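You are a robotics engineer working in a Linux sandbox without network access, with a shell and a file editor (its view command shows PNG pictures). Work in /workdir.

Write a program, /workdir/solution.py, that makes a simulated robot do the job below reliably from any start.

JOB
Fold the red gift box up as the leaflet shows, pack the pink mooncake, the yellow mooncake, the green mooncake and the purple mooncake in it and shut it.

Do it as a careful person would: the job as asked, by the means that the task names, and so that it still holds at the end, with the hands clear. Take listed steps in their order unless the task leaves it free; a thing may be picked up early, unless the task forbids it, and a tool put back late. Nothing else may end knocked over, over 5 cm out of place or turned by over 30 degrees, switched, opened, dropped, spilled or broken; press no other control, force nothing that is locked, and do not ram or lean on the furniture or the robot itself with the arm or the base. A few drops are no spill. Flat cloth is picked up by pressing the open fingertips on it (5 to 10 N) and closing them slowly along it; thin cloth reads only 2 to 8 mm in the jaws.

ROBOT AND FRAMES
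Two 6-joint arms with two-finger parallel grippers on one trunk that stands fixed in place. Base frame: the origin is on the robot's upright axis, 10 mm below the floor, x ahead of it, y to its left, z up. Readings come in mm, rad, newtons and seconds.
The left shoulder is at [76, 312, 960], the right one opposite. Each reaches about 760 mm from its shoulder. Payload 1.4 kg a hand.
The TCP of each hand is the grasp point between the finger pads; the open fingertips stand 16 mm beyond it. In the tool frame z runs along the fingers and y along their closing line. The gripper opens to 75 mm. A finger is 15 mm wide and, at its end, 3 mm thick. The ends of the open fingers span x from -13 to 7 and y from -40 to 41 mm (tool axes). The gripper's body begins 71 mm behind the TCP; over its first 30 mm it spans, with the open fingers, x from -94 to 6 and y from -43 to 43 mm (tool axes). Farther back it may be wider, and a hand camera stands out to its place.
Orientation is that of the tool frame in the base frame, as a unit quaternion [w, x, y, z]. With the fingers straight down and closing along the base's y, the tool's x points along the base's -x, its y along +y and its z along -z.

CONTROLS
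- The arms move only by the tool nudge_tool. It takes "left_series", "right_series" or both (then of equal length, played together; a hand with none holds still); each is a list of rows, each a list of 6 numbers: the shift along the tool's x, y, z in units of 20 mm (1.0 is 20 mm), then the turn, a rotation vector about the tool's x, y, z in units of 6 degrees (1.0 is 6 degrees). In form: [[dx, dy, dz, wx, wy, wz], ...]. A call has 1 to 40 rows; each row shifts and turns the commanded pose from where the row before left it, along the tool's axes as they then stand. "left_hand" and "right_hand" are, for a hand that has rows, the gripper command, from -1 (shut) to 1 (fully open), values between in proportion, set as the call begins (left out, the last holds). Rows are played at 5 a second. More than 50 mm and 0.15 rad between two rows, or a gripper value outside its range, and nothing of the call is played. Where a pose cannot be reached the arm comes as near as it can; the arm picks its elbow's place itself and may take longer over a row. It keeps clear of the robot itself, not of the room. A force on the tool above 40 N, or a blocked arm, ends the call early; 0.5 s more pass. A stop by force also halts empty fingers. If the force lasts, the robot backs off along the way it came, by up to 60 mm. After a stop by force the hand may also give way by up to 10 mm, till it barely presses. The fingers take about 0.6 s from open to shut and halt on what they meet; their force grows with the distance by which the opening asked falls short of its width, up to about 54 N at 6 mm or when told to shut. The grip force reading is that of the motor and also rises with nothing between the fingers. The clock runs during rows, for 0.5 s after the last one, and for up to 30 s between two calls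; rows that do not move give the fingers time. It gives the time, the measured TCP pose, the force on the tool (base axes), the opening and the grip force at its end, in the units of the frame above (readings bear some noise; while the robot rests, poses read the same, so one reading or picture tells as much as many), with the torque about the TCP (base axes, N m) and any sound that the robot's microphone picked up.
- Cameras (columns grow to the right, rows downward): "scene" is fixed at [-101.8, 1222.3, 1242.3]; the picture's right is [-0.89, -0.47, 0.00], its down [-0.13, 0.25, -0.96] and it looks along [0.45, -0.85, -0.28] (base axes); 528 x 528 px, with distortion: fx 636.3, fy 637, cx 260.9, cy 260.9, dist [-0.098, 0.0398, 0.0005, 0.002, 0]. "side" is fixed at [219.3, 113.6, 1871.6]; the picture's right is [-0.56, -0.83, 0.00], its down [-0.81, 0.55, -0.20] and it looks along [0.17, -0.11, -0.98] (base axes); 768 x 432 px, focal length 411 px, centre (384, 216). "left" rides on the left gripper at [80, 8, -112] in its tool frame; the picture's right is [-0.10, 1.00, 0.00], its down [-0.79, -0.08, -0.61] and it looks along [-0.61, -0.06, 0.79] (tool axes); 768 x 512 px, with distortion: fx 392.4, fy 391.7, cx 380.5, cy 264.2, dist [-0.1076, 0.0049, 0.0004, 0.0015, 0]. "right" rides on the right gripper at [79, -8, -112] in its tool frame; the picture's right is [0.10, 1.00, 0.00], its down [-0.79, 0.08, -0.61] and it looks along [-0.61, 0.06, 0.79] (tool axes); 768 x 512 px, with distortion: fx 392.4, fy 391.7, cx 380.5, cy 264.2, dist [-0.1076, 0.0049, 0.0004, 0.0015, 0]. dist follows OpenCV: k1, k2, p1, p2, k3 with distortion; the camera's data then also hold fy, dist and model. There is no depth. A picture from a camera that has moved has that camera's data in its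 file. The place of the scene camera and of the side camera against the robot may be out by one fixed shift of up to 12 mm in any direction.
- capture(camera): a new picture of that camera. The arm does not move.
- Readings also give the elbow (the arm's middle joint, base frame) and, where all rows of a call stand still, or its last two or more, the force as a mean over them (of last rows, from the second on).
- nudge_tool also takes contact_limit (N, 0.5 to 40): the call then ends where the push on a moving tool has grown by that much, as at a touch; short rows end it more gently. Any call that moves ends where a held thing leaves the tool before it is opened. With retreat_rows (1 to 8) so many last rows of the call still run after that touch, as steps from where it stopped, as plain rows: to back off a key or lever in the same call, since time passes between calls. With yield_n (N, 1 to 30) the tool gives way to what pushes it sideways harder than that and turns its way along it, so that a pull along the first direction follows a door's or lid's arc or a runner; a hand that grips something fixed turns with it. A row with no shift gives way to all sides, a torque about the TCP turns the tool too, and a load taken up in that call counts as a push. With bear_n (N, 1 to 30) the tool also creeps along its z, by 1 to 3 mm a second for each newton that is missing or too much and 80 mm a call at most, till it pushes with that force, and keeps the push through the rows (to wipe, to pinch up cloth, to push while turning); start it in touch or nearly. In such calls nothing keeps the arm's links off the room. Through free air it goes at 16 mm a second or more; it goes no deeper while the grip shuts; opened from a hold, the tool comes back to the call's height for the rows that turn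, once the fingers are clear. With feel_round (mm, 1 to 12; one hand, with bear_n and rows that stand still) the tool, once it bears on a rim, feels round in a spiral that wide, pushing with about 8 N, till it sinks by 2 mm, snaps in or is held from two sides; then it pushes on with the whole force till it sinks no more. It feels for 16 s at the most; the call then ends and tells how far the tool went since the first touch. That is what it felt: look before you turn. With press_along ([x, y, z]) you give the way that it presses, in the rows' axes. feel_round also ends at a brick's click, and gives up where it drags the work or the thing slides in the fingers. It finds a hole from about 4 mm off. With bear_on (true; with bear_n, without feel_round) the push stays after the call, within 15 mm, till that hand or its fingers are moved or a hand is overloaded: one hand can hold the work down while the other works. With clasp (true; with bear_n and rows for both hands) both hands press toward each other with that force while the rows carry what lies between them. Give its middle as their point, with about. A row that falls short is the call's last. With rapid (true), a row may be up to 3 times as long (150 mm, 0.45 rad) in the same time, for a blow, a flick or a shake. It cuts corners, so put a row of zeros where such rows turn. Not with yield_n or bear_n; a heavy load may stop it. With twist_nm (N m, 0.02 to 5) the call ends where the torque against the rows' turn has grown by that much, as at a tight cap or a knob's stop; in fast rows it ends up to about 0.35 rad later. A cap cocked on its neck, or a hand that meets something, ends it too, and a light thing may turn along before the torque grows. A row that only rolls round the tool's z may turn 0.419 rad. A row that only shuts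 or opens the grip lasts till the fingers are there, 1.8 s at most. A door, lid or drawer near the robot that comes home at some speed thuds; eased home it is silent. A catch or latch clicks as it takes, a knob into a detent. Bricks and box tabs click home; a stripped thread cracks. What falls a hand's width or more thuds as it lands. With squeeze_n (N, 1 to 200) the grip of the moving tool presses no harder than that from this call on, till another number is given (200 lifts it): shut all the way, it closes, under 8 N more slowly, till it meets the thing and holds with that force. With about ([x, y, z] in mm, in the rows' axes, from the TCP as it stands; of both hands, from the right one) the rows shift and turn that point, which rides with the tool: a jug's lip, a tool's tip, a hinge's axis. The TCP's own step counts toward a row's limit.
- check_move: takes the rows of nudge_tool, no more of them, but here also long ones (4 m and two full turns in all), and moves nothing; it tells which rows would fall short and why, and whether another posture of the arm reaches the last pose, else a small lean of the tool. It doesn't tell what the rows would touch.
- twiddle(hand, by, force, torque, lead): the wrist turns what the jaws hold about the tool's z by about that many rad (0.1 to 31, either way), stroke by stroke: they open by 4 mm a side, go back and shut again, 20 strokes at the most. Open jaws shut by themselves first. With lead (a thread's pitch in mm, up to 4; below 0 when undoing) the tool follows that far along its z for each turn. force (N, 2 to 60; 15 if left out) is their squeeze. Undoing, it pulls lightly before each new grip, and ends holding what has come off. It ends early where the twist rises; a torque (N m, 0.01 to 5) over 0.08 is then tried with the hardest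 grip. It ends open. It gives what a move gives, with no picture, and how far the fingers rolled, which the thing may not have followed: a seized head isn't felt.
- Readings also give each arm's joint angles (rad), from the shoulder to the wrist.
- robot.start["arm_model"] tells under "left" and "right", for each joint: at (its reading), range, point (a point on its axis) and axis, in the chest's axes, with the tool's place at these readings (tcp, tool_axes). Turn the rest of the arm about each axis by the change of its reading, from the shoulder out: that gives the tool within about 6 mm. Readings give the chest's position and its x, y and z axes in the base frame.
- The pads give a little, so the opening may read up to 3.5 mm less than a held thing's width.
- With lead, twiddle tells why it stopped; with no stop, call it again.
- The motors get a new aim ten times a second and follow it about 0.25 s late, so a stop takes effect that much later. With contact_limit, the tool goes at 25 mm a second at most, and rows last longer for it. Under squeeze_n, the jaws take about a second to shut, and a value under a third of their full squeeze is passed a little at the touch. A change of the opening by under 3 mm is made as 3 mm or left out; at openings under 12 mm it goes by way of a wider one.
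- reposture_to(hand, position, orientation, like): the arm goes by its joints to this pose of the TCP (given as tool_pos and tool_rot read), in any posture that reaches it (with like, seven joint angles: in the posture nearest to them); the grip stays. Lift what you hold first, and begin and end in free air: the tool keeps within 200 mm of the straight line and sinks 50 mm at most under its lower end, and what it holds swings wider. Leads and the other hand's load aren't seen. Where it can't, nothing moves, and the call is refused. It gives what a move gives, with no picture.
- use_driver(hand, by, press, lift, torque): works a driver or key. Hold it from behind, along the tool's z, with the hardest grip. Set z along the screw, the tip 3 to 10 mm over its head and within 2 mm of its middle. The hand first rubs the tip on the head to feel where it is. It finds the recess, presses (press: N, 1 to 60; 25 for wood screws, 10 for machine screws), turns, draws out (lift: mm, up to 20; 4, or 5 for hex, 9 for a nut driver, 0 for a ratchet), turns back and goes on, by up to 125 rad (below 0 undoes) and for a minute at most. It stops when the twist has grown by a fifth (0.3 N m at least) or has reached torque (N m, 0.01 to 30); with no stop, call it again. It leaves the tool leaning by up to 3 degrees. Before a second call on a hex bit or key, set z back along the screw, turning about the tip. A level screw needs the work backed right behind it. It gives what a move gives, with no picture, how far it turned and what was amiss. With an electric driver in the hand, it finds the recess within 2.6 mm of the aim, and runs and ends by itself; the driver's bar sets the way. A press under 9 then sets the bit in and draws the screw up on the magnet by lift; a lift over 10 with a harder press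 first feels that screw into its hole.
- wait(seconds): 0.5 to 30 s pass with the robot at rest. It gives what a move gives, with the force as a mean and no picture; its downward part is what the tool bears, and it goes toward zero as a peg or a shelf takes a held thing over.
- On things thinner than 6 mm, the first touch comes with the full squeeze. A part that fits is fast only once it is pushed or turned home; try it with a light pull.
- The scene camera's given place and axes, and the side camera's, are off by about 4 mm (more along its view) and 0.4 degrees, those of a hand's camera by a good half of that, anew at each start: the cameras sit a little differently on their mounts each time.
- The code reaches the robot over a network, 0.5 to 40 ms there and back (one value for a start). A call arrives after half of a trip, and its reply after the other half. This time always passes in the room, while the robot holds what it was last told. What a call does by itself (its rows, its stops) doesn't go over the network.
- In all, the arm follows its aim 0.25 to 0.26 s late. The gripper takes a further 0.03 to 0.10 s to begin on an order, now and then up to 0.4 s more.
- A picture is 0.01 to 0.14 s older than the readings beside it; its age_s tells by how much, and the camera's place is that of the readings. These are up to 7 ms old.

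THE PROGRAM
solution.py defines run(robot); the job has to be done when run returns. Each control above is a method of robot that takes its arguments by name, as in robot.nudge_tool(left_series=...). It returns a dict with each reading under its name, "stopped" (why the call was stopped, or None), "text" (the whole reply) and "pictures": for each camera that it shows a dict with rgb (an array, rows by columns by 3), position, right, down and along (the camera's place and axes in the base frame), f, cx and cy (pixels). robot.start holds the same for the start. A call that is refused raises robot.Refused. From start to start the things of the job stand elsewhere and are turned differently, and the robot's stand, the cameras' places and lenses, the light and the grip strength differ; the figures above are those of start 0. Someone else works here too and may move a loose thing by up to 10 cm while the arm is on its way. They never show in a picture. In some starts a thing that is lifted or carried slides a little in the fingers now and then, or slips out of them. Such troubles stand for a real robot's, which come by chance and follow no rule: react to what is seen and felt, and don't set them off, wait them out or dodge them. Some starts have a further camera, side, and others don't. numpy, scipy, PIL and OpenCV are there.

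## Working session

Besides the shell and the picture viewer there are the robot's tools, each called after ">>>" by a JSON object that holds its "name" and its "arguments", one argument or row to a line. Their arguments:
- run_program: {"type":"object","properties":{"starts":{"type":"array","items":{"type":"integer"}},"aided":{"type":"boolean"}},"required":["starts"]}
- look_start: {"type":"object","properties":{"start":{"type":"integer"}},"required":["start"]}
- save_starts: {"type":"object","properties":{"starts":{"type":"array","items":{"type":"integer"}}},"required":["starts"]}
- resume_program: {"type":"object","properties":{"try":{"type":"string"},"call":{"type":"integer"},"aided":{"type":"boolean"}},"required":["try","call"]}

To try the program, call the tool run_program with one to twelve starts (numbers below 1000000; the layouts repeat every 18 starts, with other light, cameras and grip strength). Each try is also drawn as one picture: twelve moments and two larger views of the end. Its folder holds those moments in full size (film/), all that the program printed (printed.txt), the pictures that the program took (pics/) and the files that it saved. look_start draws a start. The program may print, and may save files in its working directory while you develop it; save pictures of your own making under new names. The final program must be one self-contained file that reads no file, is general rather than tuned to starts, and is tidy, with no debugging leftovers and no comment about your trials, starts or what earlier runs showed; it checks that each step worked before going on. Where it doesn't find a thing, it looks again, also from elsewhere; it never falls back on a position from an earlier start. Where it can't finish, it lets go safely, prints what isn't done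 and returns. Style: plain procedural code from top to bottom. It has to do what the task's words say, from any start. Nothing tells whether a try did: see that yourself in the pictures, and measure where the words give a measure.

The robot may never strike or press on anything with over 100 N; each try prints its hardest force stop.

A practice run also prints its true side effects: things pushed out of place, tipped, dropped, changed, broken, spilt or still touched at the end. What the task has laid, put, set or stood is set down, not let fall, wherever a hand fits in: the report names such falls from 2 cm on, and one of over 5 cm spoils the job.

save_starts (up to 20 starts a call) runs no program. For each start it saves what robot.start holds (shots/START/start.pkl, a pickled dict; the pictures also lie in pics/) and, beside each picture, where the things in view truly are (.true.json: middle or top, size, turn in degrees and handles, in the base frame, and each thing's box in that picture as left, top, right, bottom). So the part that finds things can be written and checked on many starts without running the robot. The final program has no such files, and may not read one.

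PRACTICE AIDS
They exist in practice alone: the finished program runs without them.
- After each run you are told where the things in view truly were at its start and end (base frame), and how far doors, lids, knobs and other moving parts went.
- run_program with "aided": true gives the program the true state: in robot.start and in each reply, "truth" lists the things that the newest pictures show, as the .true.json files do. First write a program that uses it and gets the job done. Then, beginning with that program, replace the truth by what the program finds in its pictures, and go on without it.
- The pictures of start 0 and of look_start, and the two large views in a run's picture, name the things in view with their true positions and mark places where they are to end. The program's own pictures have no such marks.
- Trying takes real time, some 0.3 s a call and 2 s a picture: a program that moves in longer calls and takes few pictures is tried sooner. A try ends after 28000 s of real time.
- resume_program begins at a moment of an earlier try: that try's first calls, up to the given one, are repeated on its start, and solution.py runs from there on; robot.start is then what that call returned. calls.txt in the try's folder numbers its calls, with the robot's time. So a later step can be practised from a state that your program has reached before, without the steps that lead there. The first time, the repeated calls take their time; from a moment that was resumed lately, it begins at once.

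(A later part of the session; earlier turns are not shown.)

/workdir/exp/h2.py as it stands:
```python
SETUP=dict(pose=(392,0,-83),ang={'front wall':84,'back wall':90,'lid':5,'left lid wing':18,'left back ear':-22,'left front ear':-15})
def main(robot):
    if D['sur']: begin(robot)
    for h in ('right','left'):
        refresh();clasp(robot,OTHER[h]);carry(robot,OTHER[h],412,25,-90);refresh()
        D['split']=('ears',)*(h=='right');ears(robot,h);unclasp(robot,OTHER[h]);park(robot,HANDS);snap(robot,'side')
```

```bash
cd /workdir && ls && wc -l src/*.py exp/h2.py && cat src/a_core.py
```

```text
ba.py
cl.py
dry.py
exp
fitflat.py
fits013.pkl
kfit.py
kin.py
ld.py
lib0.py
lib1.py
m.py
mk.py
o
pics
runs
shots
sim.py
solution.py
src
start0
sur.py
t.py
t2.py
tips.py
util.py
v
  311 src/a_core.py
  176 src/b_see.py
  279 src/c_steps.py
  106 src/z_dev.py
    6 exp/h2.py
  878 total
"""Fold the red gift box as its leaflet shows, pack the four mooncakes and shut it.

Lengths are in mm. The box frame has its origin on the table under the middle of the box's
floor, with u to the box's right and v toward its lid.
"""
import cv2
import numpy as np
from scipy.ndimage import map_coordinates
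from scipy.optimize import least_squares
from scipy.spatial.transform import Rotation

HANDS = ("left", "right")
SIDE = {"left": -1, "right": 1}
OTHER = {"left": "right", "right": "left"}


class Unfinished(Exception):
    """A step that cannot be completed."""


# ---------------------------------------------------------------- rotations

DOWN = np.diag([-1.0, 1.0, -1.0])


def rot(vector):
    return cv2.Rodrigues(np.asarray(vector, float))[0]


def unrot(matrix):
    return Rotation.from_matrix(matrix).as_rotvec()


def turn(axis, degrees):
    return rot(np.eye(3)["xyz".index(axis)] * np.radians(degrees))


def cos(degrees):
    return np.cos(np.radians(degrees))


def sin(degrees):
    return np.sin(np.radians(degrees))


def wrap(degrees, period=360):
    return (degrees + period / 2) % period - period / 2


# ---------------------------------------------------------------- the blank

CARD = 2.5


def cut_blank():
    """Each panel's parent, a point on its crease, the way it extends from there, and its outline."""
    def both(half):
        return half + [(-u, v) for u, v in half[::-1]]

    panels = {
        "floor": (None, None, None, both([(88.5, -64), (88.5, 64)])),
        "front wall": ("floor", (0, -64), (0, -1), both([(4, -113), (12.5, -122.7), (86, -122.7), (86, -64)])),
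        "back wall": ("floor", (0, 64), (0, 1), both([(86, 64), (86, 122.7)])),
        "lid": ("back wall", (0, 122.7), (0, 1), both([(78, 122.7), (78, 246.3)])),
        "tuck flap": ("lid", (0, 246.3), (0, 1), both([(73, 246.3), (73, 280), (70, 290), (62, 297.5), (52, 300.3)])),
    }
    ear = [(85.2, 68.2), (141.5, 68.2), (145.7, 72.5), (145.7, 104.6), (120.7, 118.4), (85.2, 120.7)]
    wing = [(77.5, 125), (87, 127.3), (97, 134), (107, 144.6), (117, 159.7), (126.6, 178.4), (126.6, 224.3),
            (77.5, 241.5)]
    for side, s in SIDE.items():
        for name, parent, outline in (
                ("outer wall", "floor", [(88.5, -66.3), (146.5, -66.3), (146.5, 66.3), (88.5, 66.3)]),
                ("wall top", side + " outer wall", [(146.5, -61.8), (153, -61.8), (153, 61.8), (146.5, 61.8)]),
                ("inner wall", side + " wall top", [(153, -61.6), (210.3, -58.7), (210.3, 58.7), (153, 61.6)]),
                ("front ear", "front wall", [(u, -v) for u, v in ear]),
                ("back ear", "back wall", ear),
                ("lid wing", "lid", wing)):
            panels[f"{side} {name}"] = (parent, (s * outline[0][0], 0), (s, 0), [(s * u, v) for u, v in outline])
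    return panels


PANELS = cut_blank()
CREASES = list(PANELS)[1:]

# ---------------------------------------------------------------- what the pictures tell
# One vector holds the box's place (x, y, table height, heading in degrees), its creases' angles
# (degrees), each arm's errors (joint zeros, then its mount's shift and tilt, then its camera's
# tilt, in mrad and mm), each fixed camera's errors, and the leeway granted to the newest picture.

BOX = np.arange(4)
FOLD = {name: 4 + i for i, name in enumerate(CREASES)}
ERRORS = {"left": np.arange(20, 35), "right": np.arange(35, 50), "scene": np.arange(50, 56), "side": np.arange(56, 62)}
LEEWAY = np.arange(62, 68)
ARM_DOUBT = [30, 30, 30, 60, 50, 60, 8, 5, 5, 10, 15, 5, 4, 4, 4]
CAMERA_DOUBT = [8, 8, 8, 7, 7, 7]
ARM_USUAL = [0, 0, 0, 0, 0, 0, 7, 0, 0, 0, -18, 0, 0, 0, 0]
belief = np.r_[np.zeros(20), ARM_USUAL * 2, np.zeros(18)]
covariance = np.diag(np.r_[30, 30, 20, 5, [0.01] * 16, ARM_DOUBT * 2, CAMERA_DOUBT * 2, [1] * 6] ** 2.0)


def doubt(indices, amount):
    """Allow for these figures having changed by about this much."""
    covariance[indices, indices] += np.square(amount)


def angle(crease):
    return belief[FOLD[crease]]


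def panel_frames(state):
    """For each panel, the rotation and shift that take its flat outline into the base frame."""
    frames = {"floor": (turn("z", state[3]), state[:3] + [0, 0, CARD / 2])}
    for name in CREASES:
        parent, crease, way, _ = PANELS[name]
        rotation, shift = frames[parent]
        fold = rot(np.array([way[1], -way[0], 0]) * np.radians(state[FOLD[name]]))
        crease = np.array([*crease, 0])
        frames[name] = (rotation @ fold, shift + rotation @ (crease - fold @ crease))
    return frames


# ---------------------------------------------------------------- the arms
# A pose is the place of the point between the fingers' ends, and the tool's axes.

TIP = 16
SINKING = 80  # mm a second at most
JOINT_LOW = np.array([-2.583, -1.535, 0.035, -1.535, 0.035, -2.059])
JOINT_HIGH = np.array([3.019, 2.059, 3.054, 1.535, 3.106, 2.059])
STIFFNESS = np.array([80, 80, 80, 10, 10, 10]) * 1000.0  # N mm per rad
FRICTION = np.array([6, 19, 14, 15, 15, 17]) / 1000      # rad that a joint trails its aim
SAG = np.array([0, -2, -2, 0, 0, 0]) / 1000              # rad
PLAY = np.array([4, 3, 0, 3.5, 4.5, 4]) / 1000           # rad that a link trails its motor
FLEX = np.array([0, 1.8, 0.5, 21, 16, 0]) / 1000         # rad per N m of the arm's own weight
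arms = {hand: {} for hand in HANDS}


def forward(hand, joints):
    """The nominal pose at these joint angles, and the torque of the arm's weight on each joint."""
    s = -SIDE[hand]
    points = np.array([[60, 0, 919], [80, 0, 960], [80, 0, 1224], [325, 0, 1284], [364.5, 0, 1210], [325, 0, 1175],
                       [281, 0, 1027.7]]) + [0, 300 * s, 0]
    axes = np.array([[0, 0, -s], [0, 1, 0], [0, 1, 0], [0, 1, 0], [s, 0, 0], [0, 0, s]], float)
    tool = DOWN
    for i, change in enumerate(joints - np.array([0, 0, 1, 1, 1, 0]) * np.pi / 2):
        step = rot(axes[i] * change)
        points[i + 1:] = points[i] + (points[i + 1:] - points[i]) @ step.T
        axes[i + 1:] = axes[i + 1:] @ step.T
        tool = step @ tool
    centres = np.array([points[0], points[1:3].mean(0), points[2:4].mean(0), points[3], points[4],
                        points[6] + tool @ [-30, 0, -120]])
    borne = np.triu(np.ones((6, 6))) * [0, 11.8, 9.8, 4.4, 3.9, 7.8]
    moment = (borne @ centres - borne.sum(1)[:, None] * points[:6]) / 1000
    return points[6], tool, moment[:, 0] * axes[:, 1] - moment[:, 1] * axes[:, 0]


def inverse(hand, place, tool):
    """The nominal joint angles for a pose, and how far they are from a limit (below 0: out of reach)."""
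    s = -SIDE[hand]
    wrist = place + tool @ [-44, 0, -182.3] - [60, 300 * s, 960]
    bearing = np.arctan2(wrist[1], wrist[0])
    local = rot([0, 0, -bearing]) @ tool @ DOWN
    pitch = np.arctan2(local[0, 2], local[2, 2])
    roll = -np.arcsin(np.clip(local[1, 2], -1, 1))
    spin = np.arctan2(local[1, 0], local[1, 1])
    out, up = np.hypot(wrist[0], wrist[1]) - 20 + 74 * np.sin(pitch), wrist[2] + 74 * np.cos(pitch)
    span, upper, fore = np.hypot(out, up), 264, np.hypot(245, 60)
    bend = np.arccos(np.clip((span ** 2 - upper ** 2 - fore ** 2) / (2 * upper * fore), -1, 1))
    shoulder = np.arctan2(out, up) - np.arctan2(fore * np.sin(bend), upper + fore * np.cos(bend))
    elbow = bend + np.arctan2(60, 245)
    joints = np.array([-s * bearing, shoulder, elbow, np.pi + pitch - shoulder - elbow, np.pi / 2 + s * roll, s * spin])
    return joints, min((joints - JOINT_LOW).min(), (JOINT_HIGH - joints).min(), (512 - span) / 100)


def true_pose(hand, joints, drift, state):
    """Where the hand really is when its joints read so, having last moved the way of drift."""
    error = state[ERRORS[hand]]
    place, tool, _ = forward(hand, joints + error[:6] / 1000 + FLEX * forward(hand, joints)[2] - PLAY * drift)
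    mount, tilt = np.array([60, -300 * SIDE[hand], 920]), rot(error[9:12] / 1000)
    return mount + error[6:9] + tilt @ (place - mount), tilt @ tool


def joints_for(hand, place, tool, *_):
    """The joint readings that really bring the hand to a pose, and how far they are from a limit."""
    error = belief[ERRORS[hand]]
    mount, tilt = np.array([60, -300 * SIDE[hand], 920]), rot(error[9:12] / 1000)
    joints, margin = inverse(hand, mount + tilt.T @ (place - mount - error[6:9]), tilt.T @ tool)
    stretched = margin < min((joints - JOINT_LOW).min(), (JOINT_HIGH - joints).min())
    joints = joints - error[:6] / 1000
    joints -= FLEX * forward(hand, joints)[2]
    return joints, min((joints - JOINT_LOW).min(), (JOINT_HIGH - joints).min(), margin if stretched else np.inf)


def take_readings(reply):
    for hand, arm in arms.items():
        tool = Rotation.from_quat(np.roll(reply[hand + "_tool_rot"], -1)).as_matrix()
        arm["read"] = (np.array(reply[hand + "_tool_pos"]) + TIP * tool[:, 2], tool)
        arm["joints"] = inverse(hand, *arm["read"])[0]
        arm["force"] = np.array(reply[hand + "_contact_force"])
        arm["torque"] = np.array(reply[hand + "_wrist_torque"])
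        arm["gap"] = reply[hand + "_finger_gap"]


def where(hand):
    return true_pose(hand, arms[hand]["joints"], arms[hand]["drift"], belief)


def aim_of(hand):
    return true_pose(hand, arms[hand]["aim"], 0, belief)


def start_afresh(hand):
    """Take the pose that the hand has got to as the one it was told."""
    arm = arms[hand]
    arm.update(told=arm["read"], aim=arm["joints"], drift=np.zeros(6), push=np.zeros(3))


def command_for(hand, place, tool, push, lead):
    """The pose to tell a soft arm so that it gets to this one and pushes with this force.

    lead is 1 to make up for the joints' friction, 0 to let it hold them where they are.
    """
    arm = arms[hand]
    joints = np.clip(joints_for(hand, place, tool)[0], JOINT_LOW, JOINT_HIGH)
    arm["drift"] = np.clip(arm["drift"] + 8 * lead * (joints - arm["aim"]) / FRICTION, -1, 1)
    arm["aim"], arm["push"] = joints, push
    told = joints + SAG + (lead * FRICTION + PLAY) * arm["drift"]
    if push.any():
        here = forward(hand, joints)[0]
        told += [(forward(hand, joints + step)[0] - here) @ push for step in np.eye(6) * 1e-4] / STIFFNESS * 1e4
    return forward(hand, np.clip(told, JOINT_LOW + 0.01, JOINT_HIGH - 0.01))[:2]


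def blend(first, second, share):
    return first[0] + (second[0] - first[0]) * share, first[1] @ rot(unrot(first[1].T @ second[1]) * share)


def steps_between(first, second, length, swing):
    return int(max(np.linalg.norm(second[0] - first[0]) / length,
                   np.linalg.norm(unrot(first[1].T @ second[1])) / swing)) + 1


def move(robot, ways, speed=150, rest=0.0, gap=None, lead=1, **options):
    """Move hands, in step, through their lists of a place, the tool's axes and the push (N) to give there."""
    poses = {hand: [(*aim_of(hand), arms[hand]["push"])] for hand in ways}
    for goals in zip(*ways.values()):
        legs = {hand: (poses[hand][-1], goal) for hand, goal in zip(ways, goals)}
        count = max(max(steps_between(old, new, speed / 5, 0.12), int(np.linalg.norm(new[2] - old[2]) / 10) + 1,
                        int((old[0][2] - new[0][2]) / (SINKING / 5)) + 1) for old, new in legs.values())
        for hand, (old, new) in legs.items():
            poses[hand] += [(*blend(old, new, share), old[2] + (new[2] - old[2]) * share)
                            for share in np.linspace(0, 1, count + 1)[1:]]
    for hand in ways:
        if min(joints_for(hand, *pose)[1] for pose in poses[hand][1:]) < -0.25:
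            raise Unfinished(f"the {hand} hand cannot reach far enough")
    rows = {hand: [] for hand in ways}
    for goals in list(zip(*poses.values()))[1:]:
        legs = {hand: (arms[hand]["told"], command_for(hand, *goal, lead)) for hand, goal in zip(ways, goals)}
        parts = max(steps_between(*leg, 46, 0.145) for leg in legs.values())
        for hand, leg in legs.items():
            for part in range(parts):
                (old, old_tool), (new, new_tool) = arms[hand]["told"], blend(*leg, (part + 1) / parts)
                shift = old_tool.T @ (new - TIP * new_tool[:, 2] - old + TIP * old_tool[:, 2])
                rows[hand].append(np.r_[shift / 20, np.degrees(unrot(old_tool.T @ new_tool)) / 6].tolist())
                arms[hand]["told"] = (new, new_tool)
    for hand in ways:
        rows[hand] += [[0.0] * 6] * round(rest * 5)
        if gap is not None:
            options[hand + "_hand"] = gap / 37.5 - 1
    for first in range(0, len(rows[hand]), 40):
        reply = robot.nudge_tool(**{hand + "_series": rows[hand][first:first + 40] for hand in ways}, **options)
        take_readings(reply)
        if reply["stopped"] or "out of reach" in reply["text"]:
            for hand in ways:
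                start_afresh(hand)
            raise Unfinished(reply["stopped"] or "a hand could not get to where it was sent")


def sole(tool):
    """How far the lowest corner of the shut fingers' end lies below its middle."""
    return np.array([0, 0, 5.5 * abs(tool[2, 0]) + 3 * abs(tool[2, 1])])


def box_pose(hand, place, attitude=(0, 0, 0), push=(0, 0, 0), jaw=0):
    """A goal in the box frame, mirrored for the left hand so that u counts toward the hand's own side.

    The attitude is in degrees: from pointing down with the jaws closing along u, the hand spins (its
    camera outward), leans (its fingers inward) and rakes (its fingers toward the lid). The point
    placed lies jaw mm along the closing line, toward the outer finger.
    """
    (spin, lean, rake), s, heading = attitude, SIDE[hand], turn("z", belief[3])
    tool = heading @ turn("z", 90) @ turn("x", s * lean) @ turn("y", -rake) @ turn("z", s * spin) @ DOWN
    mirrored = heading * [s, 1, 1]
    return belief[:3] + mirrored @ place + s * jaw * tool[:, 1] + sole(tool), tool, mirrored @ push


def in_box(hand):
    """Where the fingers' end is, in the same mirrored box frame."""
    place, tool = where(hand)
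    return turn("z", -belief[3]) @ (place - sole(tool) - belief[:3]) * [SIDE[hand], 1, 1]


def go(robot, hands, *goals, **options):
    """Move one hand, or both alike, through goals given as for box_pose."""
    hands = [hands] if hands in HANDS else hands
    move(robot, {hand: [box_pose(hand, *goal) for goal in goals] for hand in hands}, **options)


def shifted(hand, pose, shift=(0, 0, 0), push=(0, 0, 0)):
    """A goal that lies this far from a pose, in the mirrored box frame."""
    mirrored = turn("z", belief[3]) * [SIDE[hand], 1, 1]
    return pose[0] + mirrored @ shift, pose[1], mirrored @ push
```

```bash
cd /workdir && cat src/b_see.py src/z_dev.py mk.py exp/h2.py exp/h4.py
```

```text
# ---------------------------------------------------------------- seeing

def corners(xs, ys, zs):
    return np.array([(x, y, z) for x in xs for y in ys for z in zs], float)


FINGER_SECTIONS = [corners((x, 6), (0, y), (z,)) for x, y, z in ((-5, 3, 0), (-32, 8, -28), (-45, 12, -38), (-95, 24, -66))]
HAND_BODY = [corners((-95, 6), (-62, 62), (-66, -105)), corners((-80, -8), (-36, 36), (-100, -270)),
             corners((68, 104), (-18, 18), (-124, -158)), corners((-10, 80), (-8, 8), (-135, -160))]


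def hand_solids(hand):
    """Convex pieces that cover a hand and its forearm as they now stand."""
    place, tool = where(hand)
    fingers = [(np.vstack(pair) + [0, arms[hand]["gap"] / 2, 0]) * [1, s, 1]
               for s in (-1, 1) for pair in zip(FINGER_SECTIONS, FINGER_SECTIONS[1:])]
    solids = [place + piece @ tool.T for piece in fingers + HAND_BODY]
    swing, shoulder = np.degrees(arms[hand]["joints"][:2])
    mount = np.array([60, -300 * SIDE[hand], 960])
    elbow = mount + turn("z", SIDE[hand] * swing) @ [20 + 264 * sin(shoulder), 0, 264 * cos(shoulder)]
    cube = corners(*[(-45, 45)] * 3)
    return solids + [np.vstack([elbow + cube, end + cube]) for end in (mount, place + tool @ [-44, 0, -182] + [0, 0, 70])]


def camera_pose(shot, state):
    """The camera's real place and axes for a picture."""
    error, leeway = state[ERRORS[shot["camera"]]], state[LEEWAY]
    axes = np.array([shot["right"], shot["down"], shot["along"]]).T
    if shot["camera"] not in HANDS:
        return shot["position"] + error[:3] + leeway[:3], rot(error[3:] / 1000) @ axes
    read_place, read_tool = shot["read"]
    place, tool = true_pose(shot["camera"], shot["joints"], shot["drift"], state)
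    tool = tool @ rot(leeway[3:] * 0.004)
    return (place + leeway[:3] * shot["leeway"] + tool @ (read_tool.T @ (shot["position"] - read_place) + shot["mount"]),
            tool @ rot(error[12:] / 1000) @ read_tool.T @ axes)


def project(shot, pose, points):
    """Pixels of base-frame points; those far outside the view stay outside it."""
    local = (points - pose[0]) @ pose[1]
    depth = np.maximum(local[..., 2], 5)
    x, y = local[..., 0] / depth, local[..., 1] / depth
    if shot.get("dist") is not None:
        k1, k2, p1, p2, k3 = shot["dist"]
        near = np.sqrt(np.minimum(1, 2.2 / (x * x + y * y + 1e-9)))
        a, b = x * near, y * near
        r = a * a + b * b
        gain = 1 + k1 * r + k2 * r ** 2 + k3 * r ** 3
        x, y = x * gain + 2 * p1 * a * b + p2 * (r + 2 * a * a), y * gain + p1 * (r + 2 * b * b) + 2 * p2 * a * b
    return np.stack([shot["f"] * x + shot["cx"], shot.get("fy", shot["f"]) * y + shot["cy"]], -1)


def pick(image, pixels, outside=0):
    return map_coordinates(image, [pixels[..., 1], pixels[..., 0]], output=float, order=1, cval=outside)


def redness(rgb):
    smooth = cv2.GaussianBlur(rgb.astype(np.float32), (0, 0), 0.7)
    return (smooth[..., 0] - smooth[..., 1:].max(-1)) / (smooth[..., 0] + 25)


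def develop(camera, picture):
    """Add to a picture where it is red, how far each pixel is from a red edge, and what the arms hide."""
    shot = dict(picture, camera=camera, position=np.array(picture["position"], float))
    if camera in HANDS:
        arm = arms[camera]
        shot.update(read=arm["read"], joints=arm["joints"], drift=arm["drift"], mount=arm.get("mount", np.zeros(3)),
                    leeway=4 if arm["push"].any() else 1)
    pose = camera_pose(shot, belief)
    hidden = np.zeros(shot["rgb"].shape[:2], np.uint8)
    for hand in HANDS:
        for solid in hand_solids(hand)[:7 if hand == camera else None]:
            if ((solid - pose[0]) @ pose[1][:, 2]).max() > 20:
                cv2.fillConvexPoly(hidden, cv2.convexHull(np.int32(project(shot, pose, solid))), 1)
    shot["hidden"] = cv2.dilate(hidden, np.ones((21, 21) if camera in HANDS else (9, 9), np.uint8))
    shot["red"] = red = np.uint8(redness(shot["rgb"]) > 0.3)
    outside, inside = (cv2.distanceTransform(mask, cv2.DIST_L2, 5) for mask in (1 - red, red))
    shot["edge"] = cv2.GaussianBlur(np.clip(outside - inside + red - 0.5, -200, 200).astype(np.float32), (0, 0), 1)
    return shot


def photograph(robot, camera):
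    return develop(camera, robot.capture(camera=camera)["pictures"][camera])


def rim_points(outline):
    """Points along a panel's edges, on both its faces."""
    outline = np.array(outline, float)
    points = np.vstack([np.linspace(a, b, int(np.linalg.norm(b - a) / 6) + 2)[1:-1]
                        for a, b in zip(outline, np.roll(outline, 1, 0))])
    return np.array([(u, v, z) for u, v in points for z in (-0.6, CARD / 2)])


RIMS = {name: rim_points(panel[3]) for name, panel in PANELS.items()}


def silhouette(shot, state, scale=1.0):
    """The pixels that the card would cover."""
    pose, frames = camera_pose(shot, state), panel_frames(state)
    mask = np.zeros([int(size * scale) for size in shot["red"].shape], np.uint8)
    for name, (rotation, shift) in frames.items():
        faces = np.array([[(u, v, z) for u, v in PANELS[name][3]] for z in (-0.6, CARD / 2)])
        faces = np.int32(((project(shot, pose, faces @ rotation.T + shift) + 0.5) * scale - 0.5) * 8)
        for face in faces if name == "front wall" else [cv2.convexHull(faces.reshape(-1, 2))]:
            cv2.fillPoly(mask, [face], 1, shift=3)
    return mask


def rim_pixels(shot, state):
    frames = panel_frames(state)
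    points = np.vstack([RIMS[name] @ rotation.T + shift for name, (rotation, shift) in frames.items()])
    return project(shot, camera_pose(shot, state), points)


def outline_in_view(shot, state):
    """Which rim points lie on the silhouette's edge, clear of slits and of the arms."""
    mask = cv2.morphologyEx(silhouette(shot, state), cv2.MORPH_CLOSE, np.ones((7, 7), np.uint8))
    pixels = rim_pixels(shot, state)
    return (pick(cv2.blur(mask.astype(np.float32), (3, 3)), pixels, 1) < 0.85) & (pick(shot["hidden"], pixels, 1) == 0)


def agreement(shot, state):
    """The share of the expected outline that lies on a red edge, and how many points were in view."""
    misses = pick(shot["edge"], rim_pixels(shot, state)[outline_in_view(shot, state)])
    return (np.abs(misses) < 2.5).sum() / max(len(misses), 1), len(misses)


def fit(shots, free, guess=None, reaches=(24, 16, 10, 6, 4, 3, 2, 2)):
    """Adjust the free figures till the card's outline lies on the red edges; give them and their covariance."""
    free = np.r_[free, LEEWAY].astype(int)
    state = (belief if guess is None else guess).copy()
    prior = np.linalg.inv(covariance[np.ix_(free, free)])
    for reach in reaches:
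        normal, pull = prior.copy(), prior @ (belief - state)[free]
        for shot in shots:
            seen = outline_in_view(shot, state)
            pixels = rim_pixels(shot, state)[seen]
            misses = pick(shot["edge"], pixels)
            slope = np.stack([(pick(shot["edge"], pixels + d, np.nan) - pick(shot["edge"], pixels - d, np.nan)) / 2
                              for d in np.eye(2)], -1)
            slope = np.nan_to_num(slope)
            weight = 0.15 / (1 + (misses / reach) ** 2) ** 2
            weight *= pick(shot["hidden"], pixels - slope * misses[:, None], 1) == 0
            rates = np.stack([((rim_pixels(shot, state + 0.01 * step)[seen] - pixels) * slope).sum(1) * 100
                              for step in np.eye(len(state))[free]], 1)
            normal += rates.T @ (rates * weight[:, None])
            pull -= rates.T @ (misses * weight)
        state[free] += np.linalg.solve(normal, pull)
    return state, np.linalg.inv(normal)[:-6, :-6]


def accept(free, state, spread):
    belief[free] = state[free]
    covariance[free, :] = covariance[:, free] = 0
    covariance[np.ix_(free, free)] = spread


def find_fingertips(hand, picture):
    """How far a hand's camera sits from its stated place, from where it shows the open fingers' ends."""
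    place, tool = arms[hand]["read"]
    pose = (np.array(picture["position"]), np.array([picture["right"], picture["down"], picture["along"]]).T)
    ends = np.array([place + tool @ [8.5, s * (arms[hand]["gap"] / 2 + 1), -2.5] for s in (-1, 1)])
    found = []
    for s, pixel in zip((-1, 1), project(picture, pose, ends)):
        zoom = np.array([[3, 0, 3 * (40 - pixel[0])], [0, 3, 3 * (28 - pixel[1])]])
        patch = np.log(cv2.warpAffine(picture["rgb"].max(-1).astype(np.float32), zoom, (240, 222)) + 25)
        finger = np.zeros((90, 120), np.float32)
        shape = np.array([(-1.5, 0), (2, 0), (16, 22), (22, 40), (-5, 40), (-6, 22), (-5, 9)]) * [s, 1] + [20, 6]
        cv2.fillPoly(finger, [np.int32(shape * 3)], 1)
        finger = cv2.GaussianBlur(finger, (0, 0), 7.5) - cv2.GaussianBlur(finger, (0, 0), 2.1)
        best = cv2.minMaxLoc(cv2.matchTemplate(patch, finger - finger.mean(), cv2.TM_CCORR))[3]
        found.append(pixel + np.array(best) / 3 - [20, 22])
    result = least_squares(lambda shift: (project(picture, pose, ends - tool @ shift) - found).ravel(), np.zeros(3))
    return result.x if np.abs(result.fun).max() < 1.5 else None



# ======== development harness
import pickle as _pk, sys as _sys
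np.set_printoptions(precision=1, suppress=True, linewidth=200)
D = dict(n=0, log=[], tr={}, shown={}, sur=False, quiet=False)
def say(*a):
    if D['sur']:
        if not D['quiet']: print(*a)
    else:
        with open('out.txt', 'a') as f: print(*a, file=f)
def _short(n): return ''.join(w[0] for w in n.replace('red gift box ', '').split()).upper()
def fmt(v, d=0): return '(' + ' '.join(('%.' + str(d) + 'f') % (round(x, d) + 0.) for x in v) + ')'
def _state(full=False):
    o = []
    for n, t in D['tr'].items():
        if 'now' in t: s = '%d' % round(t['now'])
        elif 'yaw' in t and 'centre' in t: s = '%.0f,%.0f,%.0f/%.0f' % (*t['centre'], t['yaw']) + ('t%d' % t['tilt'] if t.get('tilt', 0) >= 1 else '')
        else: continue
        v = np.array([t['now']] if 'now' in t else [*t['centre'], t['yaw'], t.get('tilt', 0)])
        if (full and s != '0') or np.abs(v - D['shown'].get(n, 0)).max() > (1.5 if 'now' in t else 2.5): o.append(_short(n) + '=' + s); D['shown'][n] = v
    return ' '.join(sorted(o))
def _saved(): return _pk.dumps((belief, covariance, arms, D['n'], dict(D['tr'], off={'off': D['off']}) if 'off' in D else D['tr'], globals().get('notes')))
_MID = {'inner wall': (181.5, 0), 'front ear': (113.5, -91.8), 'back ear': (113.5, 91.8), 'wall top': (150, 0), 'outer wall': (117.6, 0), 'front wall': (0, -93), 'back wall': (0, 93), 'lid wing': (98.3, 186.3), 'lid': (0, 184.3), 'tuck flap': (0, 272)}
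def _infer(truth):
    T = {t['name'][13:]: t for t in truth if 'now' in t}; B = D['tr'].get('red gift box')
    if D['sur'] or not T or not B or B.get('tilt', 0) > 1: return
    up = lambda n: [] if n == 'floor' else [n] + up(PANELS[n][0])
    hid = sorted({p for n in T for p in up(n)} - set(T))
    if not hid: return
    st = np.zeros(68); st[:4] = *B['centre'][:2], B['centre'][2] - 1.25, B['yaw']
    for n in CREASES: st[FOLD[n]] = true_angle(n)
    ix = [FOLD[n] for n in hid]; x0 = st[ix].copy()
    def res(x):
        st[ix] = x; F = panel_frames(st); r = [(x - x0) * .03]
        for n, t in T.items():
            u, v = _MID[n.replace('left ', '').replace('right ', '')]; r.append(F[n][0] @ [-u if 'left' in n else u, v, 0] + F[n][1] - t['centre'])
        return np.concatenate(r)
    for n, x, o in zip(hid, least_squares(res, x0, max_nfev=8).x, x0):
        if abs(x - o) > 3: D['tr']['red gift box ' + n] = dict(name=n, now=x)
class _Spy:
    def __init__(o, r):
        o.r = r; o.start = r.start; o.Refused = r.Refused; o.keep(r.start, 0)
    def keep(o, r, n=1):
        D['n'] += n; D['last'] = r
        for t in r.get('truth') or []: D['tr'][t['name']] = t
        _infer(r.get('truth') or [])
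        if not D['sur']: D['log'].append(dict(r, n=D['n'], saved=_saved()))
        s = [l for l in (r.get('text') or '').split('\n') if 'of reach' in l or 'sound' in l or 'heard' in l or 'click' in l or 'thud' in l]
        if s and n: say('   SOUND', s)
        return r
    def __getattr__(o, k): return lambda **a: o.keep(getattr(o.r, k)(**a))
_move = move
def move(robot, ways, **k):
    f = _sys._getframe(1)
    while f.f_code.co_name in ('go',): f = f.f_back
    n = len(list(ways.values())[0])
    if D.get('split') and n > 1 and f.f_code.co_name in D['split']:
        for i in range(n): move(robot, {h: w[i:i + 1] for h, w in ways.items()}, **dict(k, rest=k.get('rest', 0) * (i == n - 1)))
        return
    try: _move(robot, ways, **k)
    finally:
        o = []
        for h in ways:
            B = turn('z', -belief[3]) * np.array([[SIDE[h]], [1], [1]]); a = B @ (aim_of(h)[0] - sole(aim_of(h)[1]) - belief[:3]); m = min(joints_for(h, *w)[1] for w in ways[h])
            o += [h[0] + fmt(a) + 'e' + fmt(in_box(h) - a) + 'F' + fmt(B @ arms[h]['force']) + ('g%.1f/%.0f' % (arms[h]['gap'], D['last'].get(h + '_gripper_force', 0)) if 1 < arms[h]['gap'] < 74 else '') + ('LIM%.2f' % m if m < .02 else '')]
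        say(D['n'], f.f_code.co_name[:7], *o, _state(), D['last'].get('hits', ''))
        if D['sur']: robot.r.shot('%d' % D['n'])
def true_angle(n): return D["tr"].get("red gift box " + n, {}).get("now") or 0
def from_truth(folds=True):
    t = D['tr']['red gift box']; belief[:4] = *t['centre'][:2], t['centre'][2] - 1.25, t['yaw']
    for n in CREASES if folds else (): belief[FOLD[n]] = true_angle(n) or 0
def refresh():
    if 'off' not in D:
        b = belief[:4].copy(); from_truth(); D['off'] = b - belief[:4]
    z = belief[2]; from_truth(); belief[:4] += D['off']; belief[2] = z
def snap(robot, *cams):
    if not D['sur']:
        for c in cams: robot.capture(camera=c)
def begin(robot):
    from_truth()
    if D['sur']: return park(robot, HANDS)
    for h in HANDS: arms[h]['mount'] = find_fingertips(h, robot.start['pictures'][h])
    park(robot, HANDS)
    for c in ('side', 'scene'): accept(np.r_[BOX, 20:62], *fit([photograph(robot, c)], np.r_[BOX, 20:62]))
    for h in HANDS: calibrate(robot, h)
    say('belief', belief[:4])
_run = globals().get('run')
def run(robot):
    take_readings(robot.start) if 'left_tool_pos' in robot.start else None
    if globals().get('SAVED'):
        import zlib; here = np.r_[robot.start['left_tool_pos'], robot.start['right_tool_pos']] if 'left_tool_pos' in robot.start else 0
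        b, c, a, D['n'], D['tr'], nt = _pk.loads(zlib.decompress(min(SAVED, key=lambda s: np.linalg.norm(np.array(s[0]) - here))[1])); belief[:] = b; covariance[:] = c; arms.update(a)
        if nt: notes.update(nt)
        D.update(D['tr'].pop('off', {}))
        if 'left_tool_pos' in robot.start: take_readings(robot.start)
    else:
        for h in HANDS: start_afresh(h)
    robot = _Spy(robot)
    try: main(robot)
    except Unfinished as e: say('UNFINISHED', e)
    finally:
        say('END t=%.0f' % D['last'].get('t', 0), _state(True))
        if not D['sur']:
            for e in D['log']:
                e['pictures'] = {c: dict(p, rgb=cv2.imencode('.jpg', p['rgb'], [1, 96])[1]) for c, p in (e.get('pictures') or {}).items()}
            _pk.dump(D['log'], open('log.pkl', 'wb'))
import sys,pickle,glob,zlib
# mk.py exp [run call]
def source(exp): return ''.join(open(f).read() for f in sorted(glob.glob('/workdir/src/*.py')))+open(f'/workdir/exp/{exp}.py').read()
if __name__=='__main__':
    s=source(sys.argv[1]);S=[]
    for r,c in zip(sys.argv[2::2],sys.argv[3::2]):
        L=pickle.load(open(glob.glob(f'runs/{r}*')[0]+'/log.pkl','rb'))
        e=[e for e in L if e['n']==int(c)][-1];p=[e for e in L if e['n']<=int(c) and 'left_tool_pos' in e][-1]
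        S.append((list(p['left_tool_pos'])+list(p['right_tool_pos']),zlib.compress(e['saved'])))
    if S: s+='\nSAVED=%r\n'%S
    open('solution.py','w').write(s)
SETUP=dict(pose=(392,0,-83),ang={'front wall':84,'back wall':90,'lid':5,'left lid wing':18,'left back ear':-22,'left front ear':-15})
def main(robot):
    if D['sur']: begin(robot)
    for h in ('right','left'):
        refresh();clasp(robot,OTHER[h]);carry(robot,OTHER[h],412,25,-90);refresh()
        D['split']=('ears',)*(h=='right');ears(robot,h);unclasp(robot,OTHER[h]);park(robot,HANDS);snap(robot,'side')
SETUP=dict(pose=(392,0,-82),ang={'front wall':88,'back wall':88,'lid':5,'left lid wing':18,'right front ear':68,'right back ear':68})
def main(robot):
    if D['sur']: begin(robot)
    else:
        start_afresh('right');refresh();robot.wait(seconds=3)
        go(robot,'right', *[ear_goal('right','front', a) for a in (100, 70, 45)], speed=100)
        move(robot, {'right': [shifted('right', aim_of('right'), way) for way in ((40, 0, 10), (70, -10, 90))]})
        let_go(robot,'left',(10,-30,110));reset_arm(robot,'right');park(robot,HANDS,rest=.4);snap(robot,'side')
    refresh();D['split']=('outer_wall','inner_wall')
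    outer_wall(robot,'right');refresh();inner_wall(robot,'right');park(robot,HANDS);snap(robot,'side')
```

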